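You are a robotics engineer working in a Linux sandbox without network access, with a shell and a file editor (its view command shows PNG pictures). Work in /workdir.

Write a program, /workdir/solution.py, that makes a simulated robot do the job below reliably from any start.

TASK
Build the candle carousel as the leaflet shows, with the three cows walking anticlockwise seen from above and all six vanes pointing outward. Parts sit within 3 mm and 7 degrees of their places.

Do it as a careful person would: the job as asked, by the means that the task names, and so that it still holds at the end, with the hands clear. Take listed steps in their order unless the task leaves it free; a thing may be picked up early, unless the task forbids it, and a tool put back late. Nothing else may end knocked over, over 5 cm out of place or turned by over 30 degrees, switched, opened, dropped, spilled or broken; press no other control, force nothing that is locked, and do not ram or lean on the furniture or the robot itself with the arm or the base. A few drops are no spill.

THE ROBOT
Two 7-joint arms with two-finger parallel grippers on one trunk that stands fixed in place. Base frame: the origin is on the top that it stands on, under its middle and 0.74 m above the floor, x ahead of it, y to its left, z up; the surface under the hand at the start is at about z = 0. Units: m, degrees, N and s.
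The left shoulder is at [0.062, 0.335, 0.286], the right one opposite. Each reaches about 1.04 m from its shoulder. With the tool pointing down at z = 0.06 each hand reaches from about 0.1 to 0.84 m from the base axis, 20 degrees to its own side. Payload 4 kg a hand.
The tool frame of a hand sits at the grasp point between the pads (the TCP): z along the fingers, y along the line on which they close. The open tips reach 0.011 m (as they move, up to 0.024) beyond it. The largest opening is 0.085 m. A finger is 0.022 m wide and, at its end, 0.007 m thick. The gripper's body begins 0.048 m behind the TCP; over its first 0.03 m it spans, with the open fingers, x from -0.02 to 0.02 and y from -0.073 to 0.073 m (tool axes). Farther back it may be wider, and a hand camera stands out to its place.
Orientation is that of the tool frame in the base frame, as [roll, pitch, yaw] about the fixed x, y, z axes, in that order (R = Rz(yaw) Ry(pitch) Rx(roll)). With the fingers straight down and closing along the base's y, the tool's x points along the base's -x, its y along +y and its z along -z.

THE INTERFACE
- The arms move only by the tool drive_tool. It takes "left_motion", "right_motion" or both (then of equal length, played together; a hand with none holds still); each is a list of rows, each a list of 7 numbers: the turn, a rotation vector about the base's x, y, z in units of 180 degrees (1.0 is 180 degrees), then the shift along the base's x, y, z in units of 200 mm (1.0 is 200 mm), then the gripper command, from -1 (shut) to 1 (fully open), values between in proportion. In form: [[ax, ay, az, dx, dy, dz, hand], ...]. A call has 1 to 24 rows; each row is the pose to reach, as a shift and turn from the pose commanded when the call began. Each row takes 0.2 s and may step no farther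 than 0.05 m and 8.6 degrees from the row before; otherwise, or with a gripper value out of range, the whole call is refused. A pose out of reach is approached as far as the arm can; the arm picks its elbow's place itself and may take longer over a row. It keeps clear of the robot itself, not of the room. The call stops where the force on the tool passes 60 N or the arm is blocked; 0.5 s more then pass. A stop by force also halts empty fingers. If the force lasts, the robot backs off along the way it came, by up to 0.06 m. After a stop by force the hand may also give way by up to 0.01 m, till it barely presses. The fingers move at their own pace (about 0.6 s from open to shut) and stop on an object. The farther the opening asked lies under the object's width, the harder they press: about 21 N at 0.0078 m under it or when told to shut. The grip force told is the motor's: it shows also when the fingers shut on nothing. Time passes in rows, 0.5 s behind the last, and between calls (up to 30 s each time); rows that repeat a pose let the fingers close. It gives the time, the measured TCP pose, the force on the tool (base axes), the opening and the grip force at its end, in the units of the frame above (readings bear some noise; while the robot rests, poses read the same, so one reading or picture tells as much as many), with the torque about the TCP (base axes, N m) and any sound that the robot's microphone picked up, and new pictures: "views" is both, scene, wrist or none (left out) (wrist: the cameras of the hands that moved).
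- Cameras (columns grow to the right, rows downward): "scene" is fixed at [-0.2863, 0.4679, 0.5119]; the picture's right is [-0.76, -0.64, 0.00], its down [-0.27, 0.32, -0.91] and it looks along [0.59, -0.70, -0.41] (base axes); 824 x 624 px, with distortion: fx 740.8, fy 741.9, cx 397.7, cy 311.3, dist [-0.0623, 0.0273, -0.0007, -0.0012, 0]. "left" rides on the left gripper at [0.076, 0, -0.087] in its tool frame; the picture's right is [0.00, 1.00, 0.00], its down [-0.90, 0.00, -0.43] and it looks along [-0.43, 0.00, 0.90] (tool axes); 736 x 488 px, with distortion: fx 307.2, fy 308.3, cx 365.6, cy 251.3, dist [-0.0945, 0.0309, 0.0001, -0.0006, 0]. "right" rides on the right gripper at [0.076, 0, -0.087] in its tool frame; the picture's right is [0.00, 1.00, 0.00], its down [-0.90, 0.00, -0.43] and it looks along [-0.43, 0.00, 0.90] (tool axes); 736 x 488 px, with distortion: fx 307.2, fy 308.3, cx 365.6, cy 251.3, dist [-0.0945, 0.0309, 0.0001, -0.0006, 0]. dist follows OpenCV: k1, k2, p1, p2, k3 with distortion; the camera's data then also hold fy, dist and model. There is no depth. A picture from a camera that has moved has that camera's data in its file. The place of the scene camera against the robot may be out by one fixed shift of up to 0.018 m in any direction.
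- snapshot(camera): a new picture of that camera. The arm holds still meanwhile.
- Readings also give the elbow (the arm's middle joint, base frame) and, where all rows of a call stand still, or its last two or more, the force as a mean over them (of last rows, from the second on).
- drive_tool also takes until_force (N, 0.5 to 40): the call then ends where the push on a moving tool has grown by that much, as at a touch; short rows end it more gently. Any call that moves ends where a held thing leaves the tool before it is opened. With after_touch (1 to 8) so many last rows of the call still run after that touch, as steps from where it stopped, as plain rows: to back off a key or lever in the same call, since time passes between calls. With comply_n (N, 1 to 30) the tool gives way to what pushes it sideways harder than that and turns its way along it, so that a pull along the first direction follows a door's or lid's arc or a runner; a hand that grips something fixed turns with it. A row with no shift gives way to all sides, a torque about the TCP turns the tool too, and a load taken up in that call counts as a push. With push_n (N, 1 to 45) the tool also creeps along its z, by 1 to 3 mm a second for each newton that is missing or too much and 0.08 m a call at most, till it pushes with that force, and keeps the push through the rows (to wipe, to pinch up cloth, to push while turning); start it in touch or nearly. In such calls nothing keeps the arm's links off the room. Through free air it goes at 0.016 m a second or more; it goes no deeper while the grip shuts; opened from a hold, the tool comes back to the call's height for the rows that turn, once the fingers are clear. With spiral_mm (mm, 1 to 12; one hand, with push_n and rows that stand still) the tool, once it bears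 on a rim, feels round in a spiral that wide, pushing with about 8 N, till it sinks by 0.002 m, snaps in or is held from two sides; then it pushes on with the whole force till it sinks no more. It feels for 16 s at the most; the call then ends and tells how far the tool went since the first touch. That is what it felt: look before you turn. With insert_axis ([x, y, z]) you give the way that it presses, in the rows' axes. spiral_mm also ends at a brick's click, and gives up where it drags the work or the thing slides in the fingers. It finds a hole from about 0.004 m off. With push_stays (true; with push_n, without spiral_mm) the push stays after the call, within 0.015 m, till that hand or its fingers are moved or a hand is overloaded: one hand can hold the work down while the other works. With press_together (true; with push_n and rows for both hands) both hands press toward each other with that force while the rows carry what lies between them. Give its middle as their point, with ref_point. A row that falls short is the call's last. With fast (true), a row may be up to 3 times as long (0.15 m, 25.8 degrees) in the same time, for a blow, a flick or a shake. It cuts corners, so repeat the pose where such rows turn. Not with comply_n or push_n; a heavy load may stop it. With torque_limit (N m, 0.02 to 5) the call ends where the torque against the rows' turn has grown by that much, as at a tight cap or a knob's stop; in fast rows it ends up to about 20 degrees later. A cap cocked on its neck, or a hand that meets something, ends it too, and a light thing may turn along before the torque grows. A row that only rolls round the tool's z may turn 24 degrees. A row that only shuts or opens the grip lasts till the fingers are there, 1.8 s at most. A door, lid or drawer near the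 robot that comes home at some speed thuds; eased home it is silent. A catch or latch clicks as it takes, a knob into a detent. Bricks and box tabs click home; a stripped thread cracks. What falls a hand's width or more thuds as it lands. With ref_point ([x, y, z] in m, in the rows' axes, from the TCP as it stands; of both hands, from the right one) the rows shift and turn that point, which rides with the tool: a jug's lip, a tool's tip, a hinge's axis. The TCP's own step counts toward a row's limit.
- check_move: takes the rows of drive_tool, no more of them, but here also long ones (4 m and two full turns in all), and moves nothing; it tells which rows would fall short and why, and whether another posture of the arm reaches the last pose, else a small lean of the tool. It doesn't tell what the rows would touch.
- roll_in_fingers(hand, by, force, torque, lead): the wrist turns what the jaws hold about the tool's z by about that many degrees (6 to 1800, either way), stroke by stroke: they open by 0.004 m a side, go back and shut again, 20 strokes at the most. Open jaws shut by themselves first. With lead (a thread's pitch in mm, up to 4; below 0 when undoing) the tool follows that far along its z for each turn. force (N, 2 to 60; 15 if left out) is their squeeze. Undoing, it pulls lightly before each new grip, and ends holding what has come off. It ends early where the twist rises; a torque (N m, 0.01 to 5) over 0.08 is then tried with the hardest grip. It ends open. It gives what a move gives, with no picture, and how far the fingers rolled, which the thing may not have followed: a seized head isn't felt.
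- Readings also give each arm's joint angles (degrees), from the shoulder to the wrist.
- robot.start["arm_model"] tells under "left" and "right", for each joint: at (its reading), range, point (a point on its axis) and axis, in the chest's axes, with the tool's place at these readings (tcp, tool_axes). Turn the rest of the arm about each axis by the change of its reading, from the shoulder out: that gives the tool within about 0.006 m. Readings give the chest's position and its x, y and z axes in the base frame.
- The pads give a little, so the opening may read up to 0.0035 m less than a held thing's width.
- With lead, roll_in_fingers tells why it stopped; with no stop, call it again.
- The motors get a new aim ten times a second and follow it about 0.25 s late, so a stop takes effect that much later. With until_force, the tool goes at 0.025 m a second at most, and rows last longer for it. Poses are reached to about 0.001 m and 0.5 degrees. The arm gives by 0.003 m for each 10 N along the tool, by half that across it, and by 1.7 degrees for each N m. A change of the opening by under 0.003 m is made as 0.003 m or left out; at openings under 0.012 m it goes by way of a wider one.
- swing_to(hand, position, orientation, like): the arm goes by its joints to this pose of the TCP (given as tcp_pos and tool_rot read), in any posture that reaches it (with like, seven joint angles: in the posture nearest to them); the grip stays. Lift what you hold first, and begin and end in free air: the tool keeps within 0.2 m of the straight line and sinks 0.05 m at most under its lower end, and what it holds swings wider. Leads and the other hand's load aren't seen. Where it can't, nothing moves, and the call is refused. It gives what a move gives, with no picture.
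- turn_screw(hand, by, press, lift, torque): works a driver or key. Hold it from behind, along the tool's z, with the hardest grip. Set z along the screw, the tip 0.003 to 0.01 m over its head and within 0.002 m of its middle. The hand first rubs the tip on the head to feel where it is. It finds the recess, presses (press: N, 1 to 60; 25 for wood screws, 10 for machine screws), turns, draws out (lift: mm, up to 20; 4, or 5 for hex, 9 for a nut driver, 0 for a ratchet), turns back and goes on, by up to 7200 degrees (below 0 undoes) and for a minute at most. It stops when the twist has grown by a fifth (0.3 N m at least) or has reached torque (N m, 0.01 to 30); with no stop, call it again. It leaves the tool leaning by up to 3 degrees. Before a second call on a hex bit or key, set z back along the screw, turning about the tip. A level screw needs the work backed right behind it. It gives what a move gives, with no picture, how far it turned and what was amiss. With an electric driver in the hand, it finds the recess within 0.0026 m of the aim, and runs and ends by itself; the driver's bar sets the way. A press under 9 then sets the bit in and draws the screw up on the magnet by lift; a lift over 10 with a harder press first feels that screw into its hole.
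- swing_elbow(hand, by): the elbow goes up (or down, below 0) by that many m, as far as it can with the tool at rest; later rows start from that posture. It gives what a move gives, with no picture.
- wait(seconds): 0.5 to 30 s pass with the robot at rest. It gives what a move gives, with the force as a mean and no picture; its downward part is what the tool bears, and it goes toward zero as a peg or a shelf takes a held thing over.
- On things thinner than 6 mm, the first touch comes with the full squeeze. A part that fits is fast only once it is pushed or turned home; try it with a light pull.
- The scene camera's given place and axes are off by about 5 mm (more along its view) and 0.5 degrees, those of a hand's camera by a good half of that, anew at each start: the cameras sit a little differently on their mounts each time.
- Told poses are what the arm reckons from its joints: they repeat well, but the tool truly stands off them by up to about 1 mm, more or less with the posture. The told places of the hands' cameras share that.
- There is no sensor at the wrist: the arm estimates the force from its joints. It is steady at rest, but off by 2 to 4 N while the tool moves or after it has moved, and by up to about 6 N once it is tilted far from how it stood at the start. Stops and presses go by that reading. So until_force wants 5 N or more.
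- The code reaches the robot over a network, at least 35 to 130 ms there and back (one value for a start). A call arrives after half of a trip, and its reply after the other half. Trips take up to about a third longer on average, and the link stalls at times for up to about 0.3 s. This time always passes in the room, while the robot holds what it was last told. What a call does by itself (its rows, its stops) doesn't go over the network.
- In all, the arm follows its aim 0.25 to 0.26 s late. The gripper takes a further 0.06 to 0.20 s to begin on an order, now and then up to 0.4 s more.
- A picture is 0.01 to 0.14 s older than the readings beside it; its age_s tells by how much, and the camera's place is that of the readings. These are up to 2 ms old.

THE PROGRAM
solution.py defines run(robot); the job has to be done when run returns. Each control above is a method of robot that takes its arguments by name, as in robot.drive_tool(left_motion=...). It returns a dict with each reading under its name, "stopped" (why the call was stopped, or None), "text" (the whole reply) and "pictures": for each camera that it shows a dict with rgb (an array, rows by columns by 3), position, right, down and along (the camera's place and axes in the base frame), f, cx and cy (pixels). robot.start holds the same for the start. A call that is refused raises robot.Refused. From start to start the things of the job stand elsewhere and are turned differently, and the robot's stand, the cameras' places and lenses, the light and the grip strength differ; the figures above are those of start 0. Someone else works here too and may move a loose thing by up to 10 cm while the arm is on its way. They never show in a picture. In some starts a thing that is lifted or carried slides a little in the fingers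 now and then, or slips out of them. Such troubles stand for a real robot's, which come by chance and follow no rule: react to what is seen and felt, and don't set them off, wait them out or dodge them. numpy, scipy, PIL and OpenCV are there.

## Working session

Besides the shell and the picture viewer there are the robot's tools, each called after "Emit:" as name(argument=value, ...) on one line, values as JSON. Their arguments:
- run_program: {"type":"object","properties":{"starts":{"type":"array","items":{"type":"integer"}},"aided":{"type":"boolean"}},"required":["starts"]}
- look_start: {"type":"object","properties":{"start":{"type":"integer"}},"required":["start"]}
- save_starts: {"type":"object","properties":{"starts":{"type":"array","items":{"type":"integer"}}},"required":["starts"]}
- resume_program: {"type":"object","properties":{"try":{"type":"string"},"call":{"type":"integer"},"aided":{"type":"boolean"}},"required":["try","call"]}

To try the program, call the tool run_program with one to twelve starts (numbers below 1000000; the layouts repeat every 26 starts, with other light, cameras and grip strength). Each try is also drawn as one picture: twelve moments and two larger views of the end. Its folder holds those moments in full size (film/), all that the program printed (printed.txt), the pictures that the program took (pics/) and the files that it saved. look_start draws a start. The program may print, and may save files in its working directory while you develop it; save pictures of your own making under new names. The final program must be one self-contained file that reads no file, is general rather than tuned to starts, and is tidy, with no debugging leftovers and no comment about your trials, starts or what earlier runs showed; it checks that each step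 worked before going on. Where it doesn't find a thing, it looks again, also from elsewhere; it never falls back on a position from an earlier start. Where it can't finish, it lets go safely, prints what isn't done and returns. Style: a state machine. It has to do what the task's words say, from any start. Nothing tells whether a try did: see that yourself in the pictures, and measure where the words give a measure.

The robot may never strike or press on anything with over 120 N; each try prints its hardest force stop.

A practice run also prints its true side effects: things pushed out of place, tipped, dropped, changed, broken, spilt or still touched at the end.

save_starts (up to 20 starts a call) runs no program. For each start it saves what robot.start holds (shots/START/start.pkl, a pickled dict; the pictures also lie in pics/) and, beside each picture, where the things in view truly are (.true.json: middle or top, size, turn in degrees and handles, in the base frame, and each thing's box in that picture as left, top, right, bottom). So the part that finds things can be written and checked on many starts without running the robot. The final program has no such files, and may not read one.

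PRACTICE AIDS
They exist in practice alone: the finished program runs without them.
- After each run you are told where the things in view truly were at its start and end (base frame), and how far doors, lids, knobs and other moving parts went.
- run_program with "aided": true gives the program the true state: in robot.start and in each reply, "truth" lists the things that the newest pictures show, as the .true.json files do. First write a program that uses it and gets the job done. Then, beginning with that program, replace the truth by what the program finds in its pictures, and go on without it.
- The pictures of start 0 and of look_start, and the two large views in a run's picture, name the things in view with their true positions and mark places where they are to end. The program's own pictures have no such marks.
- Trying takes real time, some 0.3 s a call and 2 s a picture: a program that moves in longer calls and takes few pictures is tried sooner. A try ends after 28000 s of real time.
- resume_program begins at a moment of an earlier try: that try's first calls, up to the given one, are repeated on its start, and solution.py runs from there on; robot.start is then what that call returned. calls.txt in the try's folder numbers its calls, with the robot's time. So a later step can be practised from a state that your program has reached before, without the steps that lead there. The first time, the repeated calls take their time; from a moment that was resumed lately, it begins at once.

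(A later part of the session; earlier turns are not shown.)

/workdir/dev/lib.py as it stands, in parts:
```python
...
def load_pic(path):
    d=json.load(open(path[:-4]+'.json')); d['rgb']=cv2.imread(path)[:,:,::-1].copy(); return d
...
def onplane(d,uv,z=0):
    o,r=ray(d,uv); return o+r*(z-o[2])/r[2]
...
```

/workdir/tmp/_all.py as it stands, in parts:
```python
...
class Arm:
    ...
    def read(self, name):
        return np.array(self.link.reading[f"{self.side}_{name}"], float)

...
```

View /workdir/tmp/wicks.png

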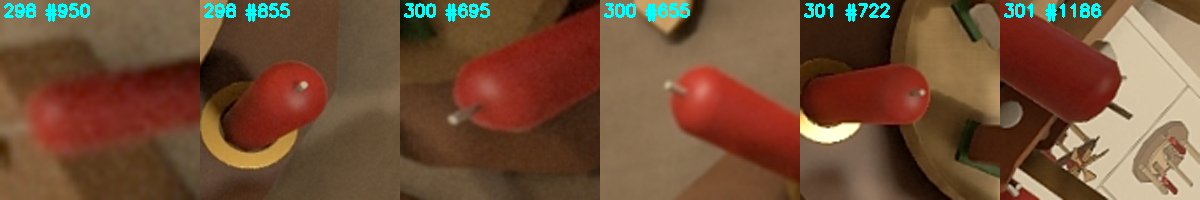

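View /workdir/tmp/m.png

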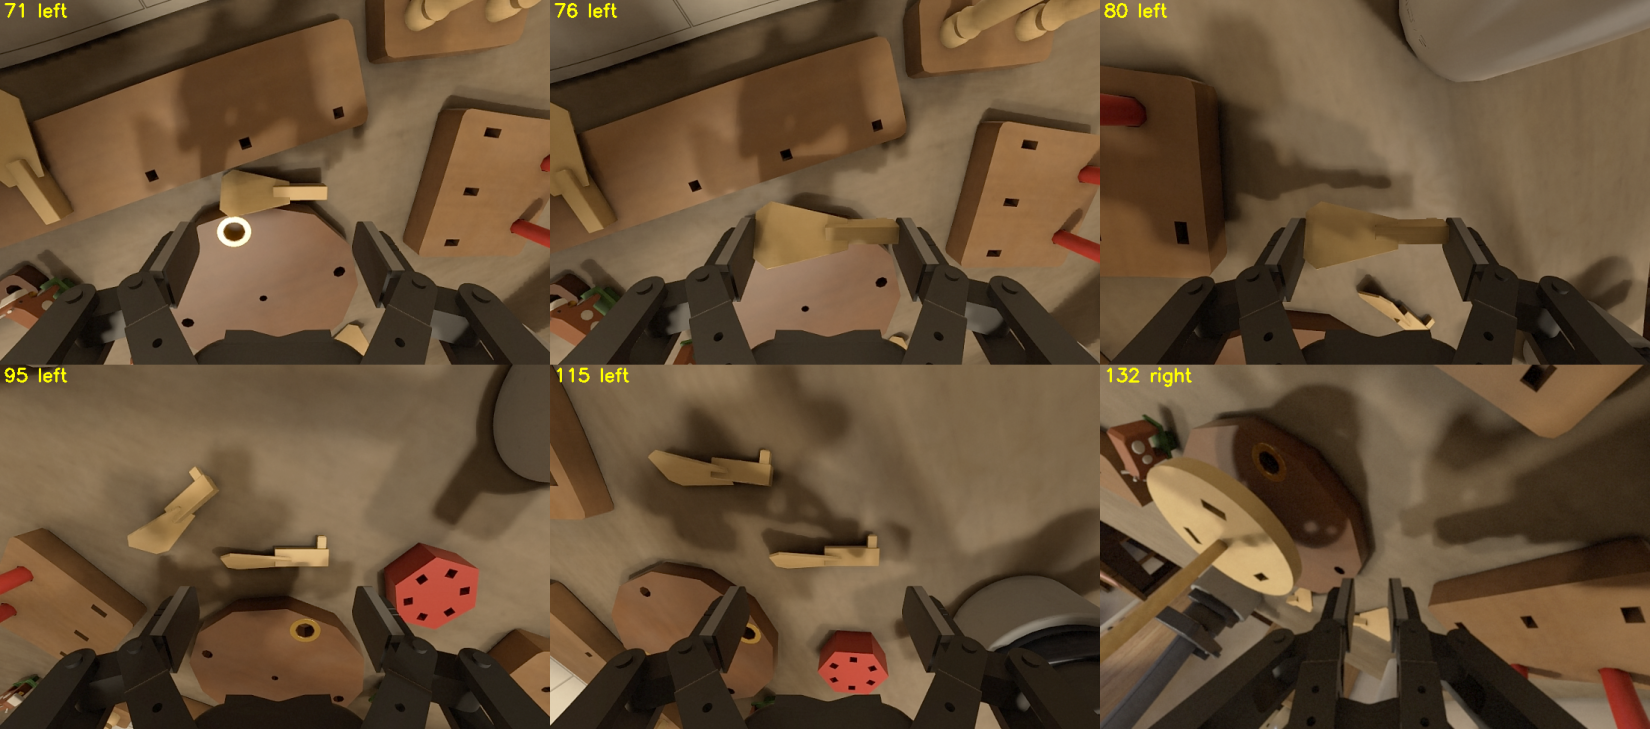

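```bash
cd /workdir && export OPENBLAS_NUM_THREADS=1 && cat > tmp/q6.py <<'E'
exec(open('/workdir/dev/lib.py').read())
k=736/550
for f,uv in (('071_left',(263,298)),('076_left',(805-550,308)),('095_left',(275,678-365))):
    print(f,'centre hole',onplane(load_pic(f'/workdir/runs/030_start301/pics/{f}.png'),(uv[0]*k,uv[1]*k),.018))
for f,uv in (('095_left',(305,630-365)),('115_left',(749-550,633-365)),('071_left',(234,232)),('132_right',(1269-1100,462-365))):
    print(f,'ring',onplane(load_pic(f'/workdir/runs/030_start301/pics/{f}.png'),(uv[0]*k,uv[1]*k),.018))
E
python3 tmp/q6.py; python3 dev/tl.py 030_start305 950 1200 | tr ' ' '\n' | tail -42 | tr '\n' ' '
```

```text
071_left centre hole [ 0.2839 -0.083   0.018 ]
076_left centre hole [ 0.2842 -0.0834  0.018 ]
095_left centre hole [ 0.2782 -0.08    0.018 ]
095_left ring [ 0.21   -0.0808  0.018 ]
115_left ring [ 0.2073 -0.0814  0.018 ]
071_left ring [ 0.3518 -0.0826  0.018 ]
132_right ring [ 0.309  -0.0795  0.018 ]
604r@953(41,-29,11) 605l@953(18,-24,17) 607r@958(41,-29,11) 608l@958(18,-24,17) 610r@963(41,-29,11) 611l@965(18,-24,17) 613r@974(41,-29,11) 614l@978(18,-24,17) 616r@980(41,-30,11) 617l@980(18,-24,17) 628r@1010(41,-30,11) 629l@1010(18,-24,17) 632r@1014(40,-29,11) 633l@1022(18,-24,17) 647r@1066(40,-29,11) 648l@1070(18,-24,17) 651r@1074(40,-29,11) 652l@1074(18,-24,17) 655r@1087(40,-29,15) 663r@1103(40,-29,15) 664l@1105(24,-17,14) 666r@1110(40,-29,15) 677r@1134(39,-28,18) 678l@1138(31,-12,20) 680r@1142(39,-28,18)  [SURVEY 696-696 @1196]  
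```

```bash
cd /workdir && python3 dev/tl.py 030_start305 pics 467 605 629 632 652 664 678 680 749
```

```text
(no output)
```

View /workdir/tmp/m.png

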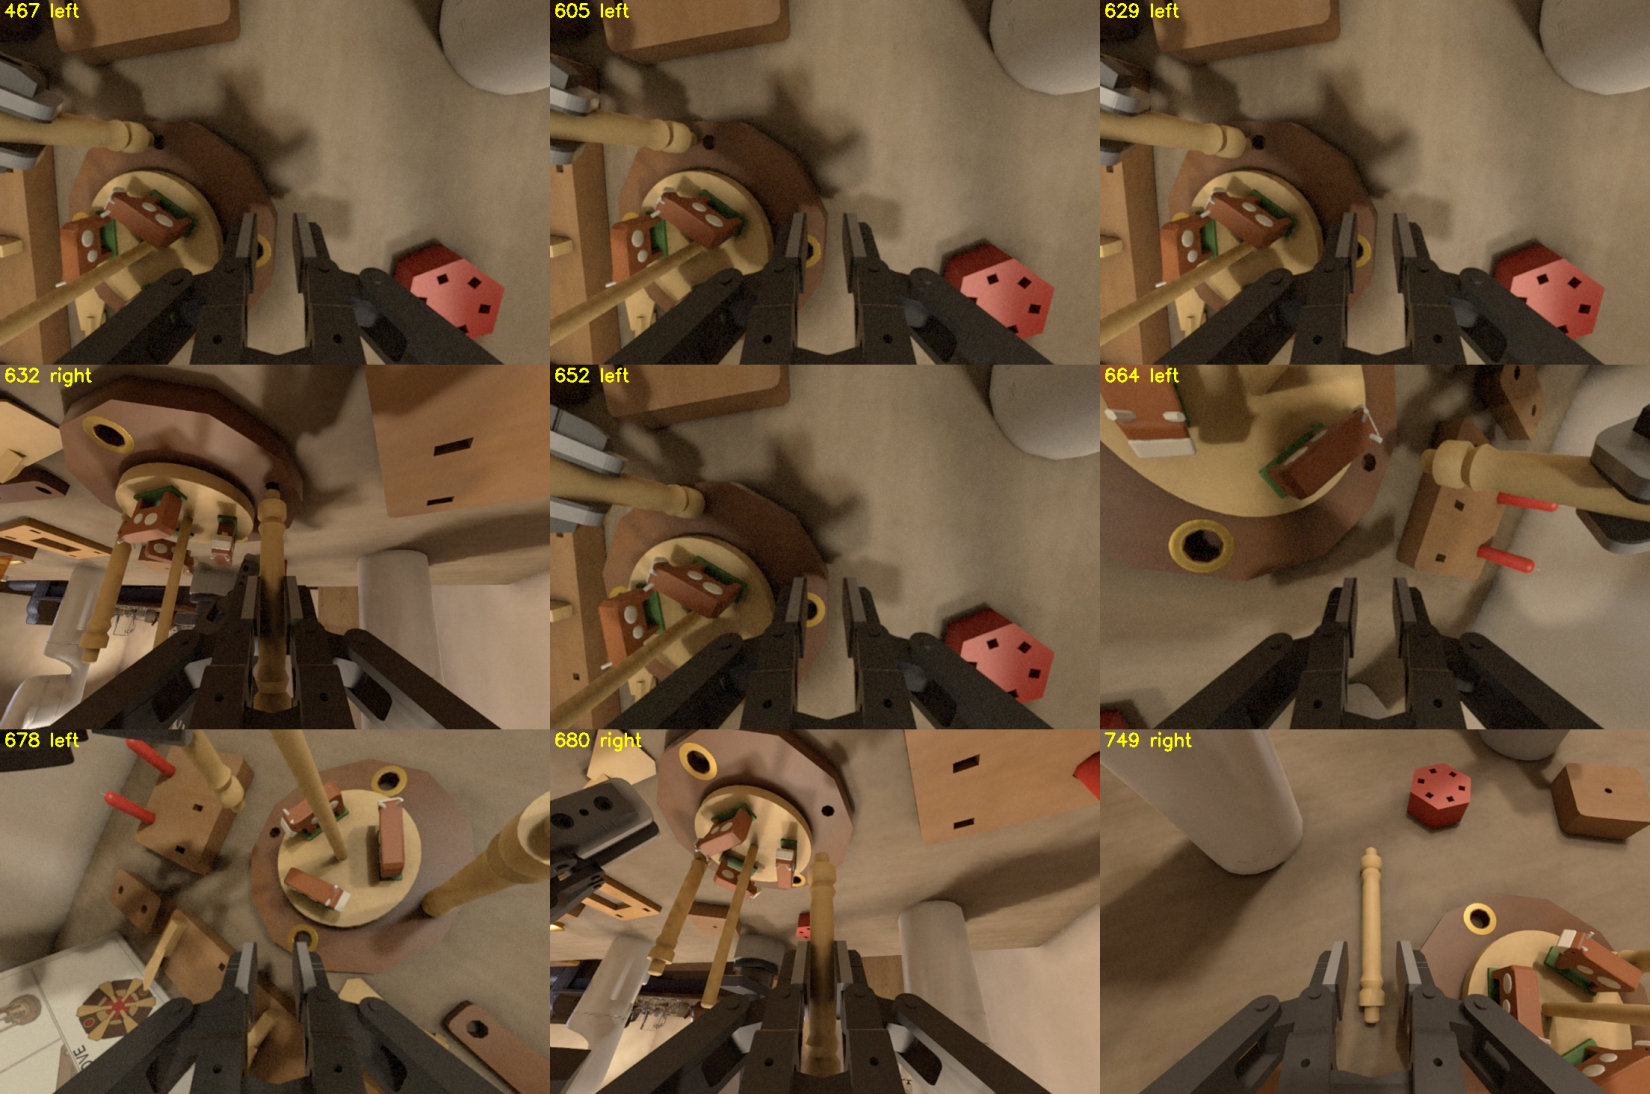

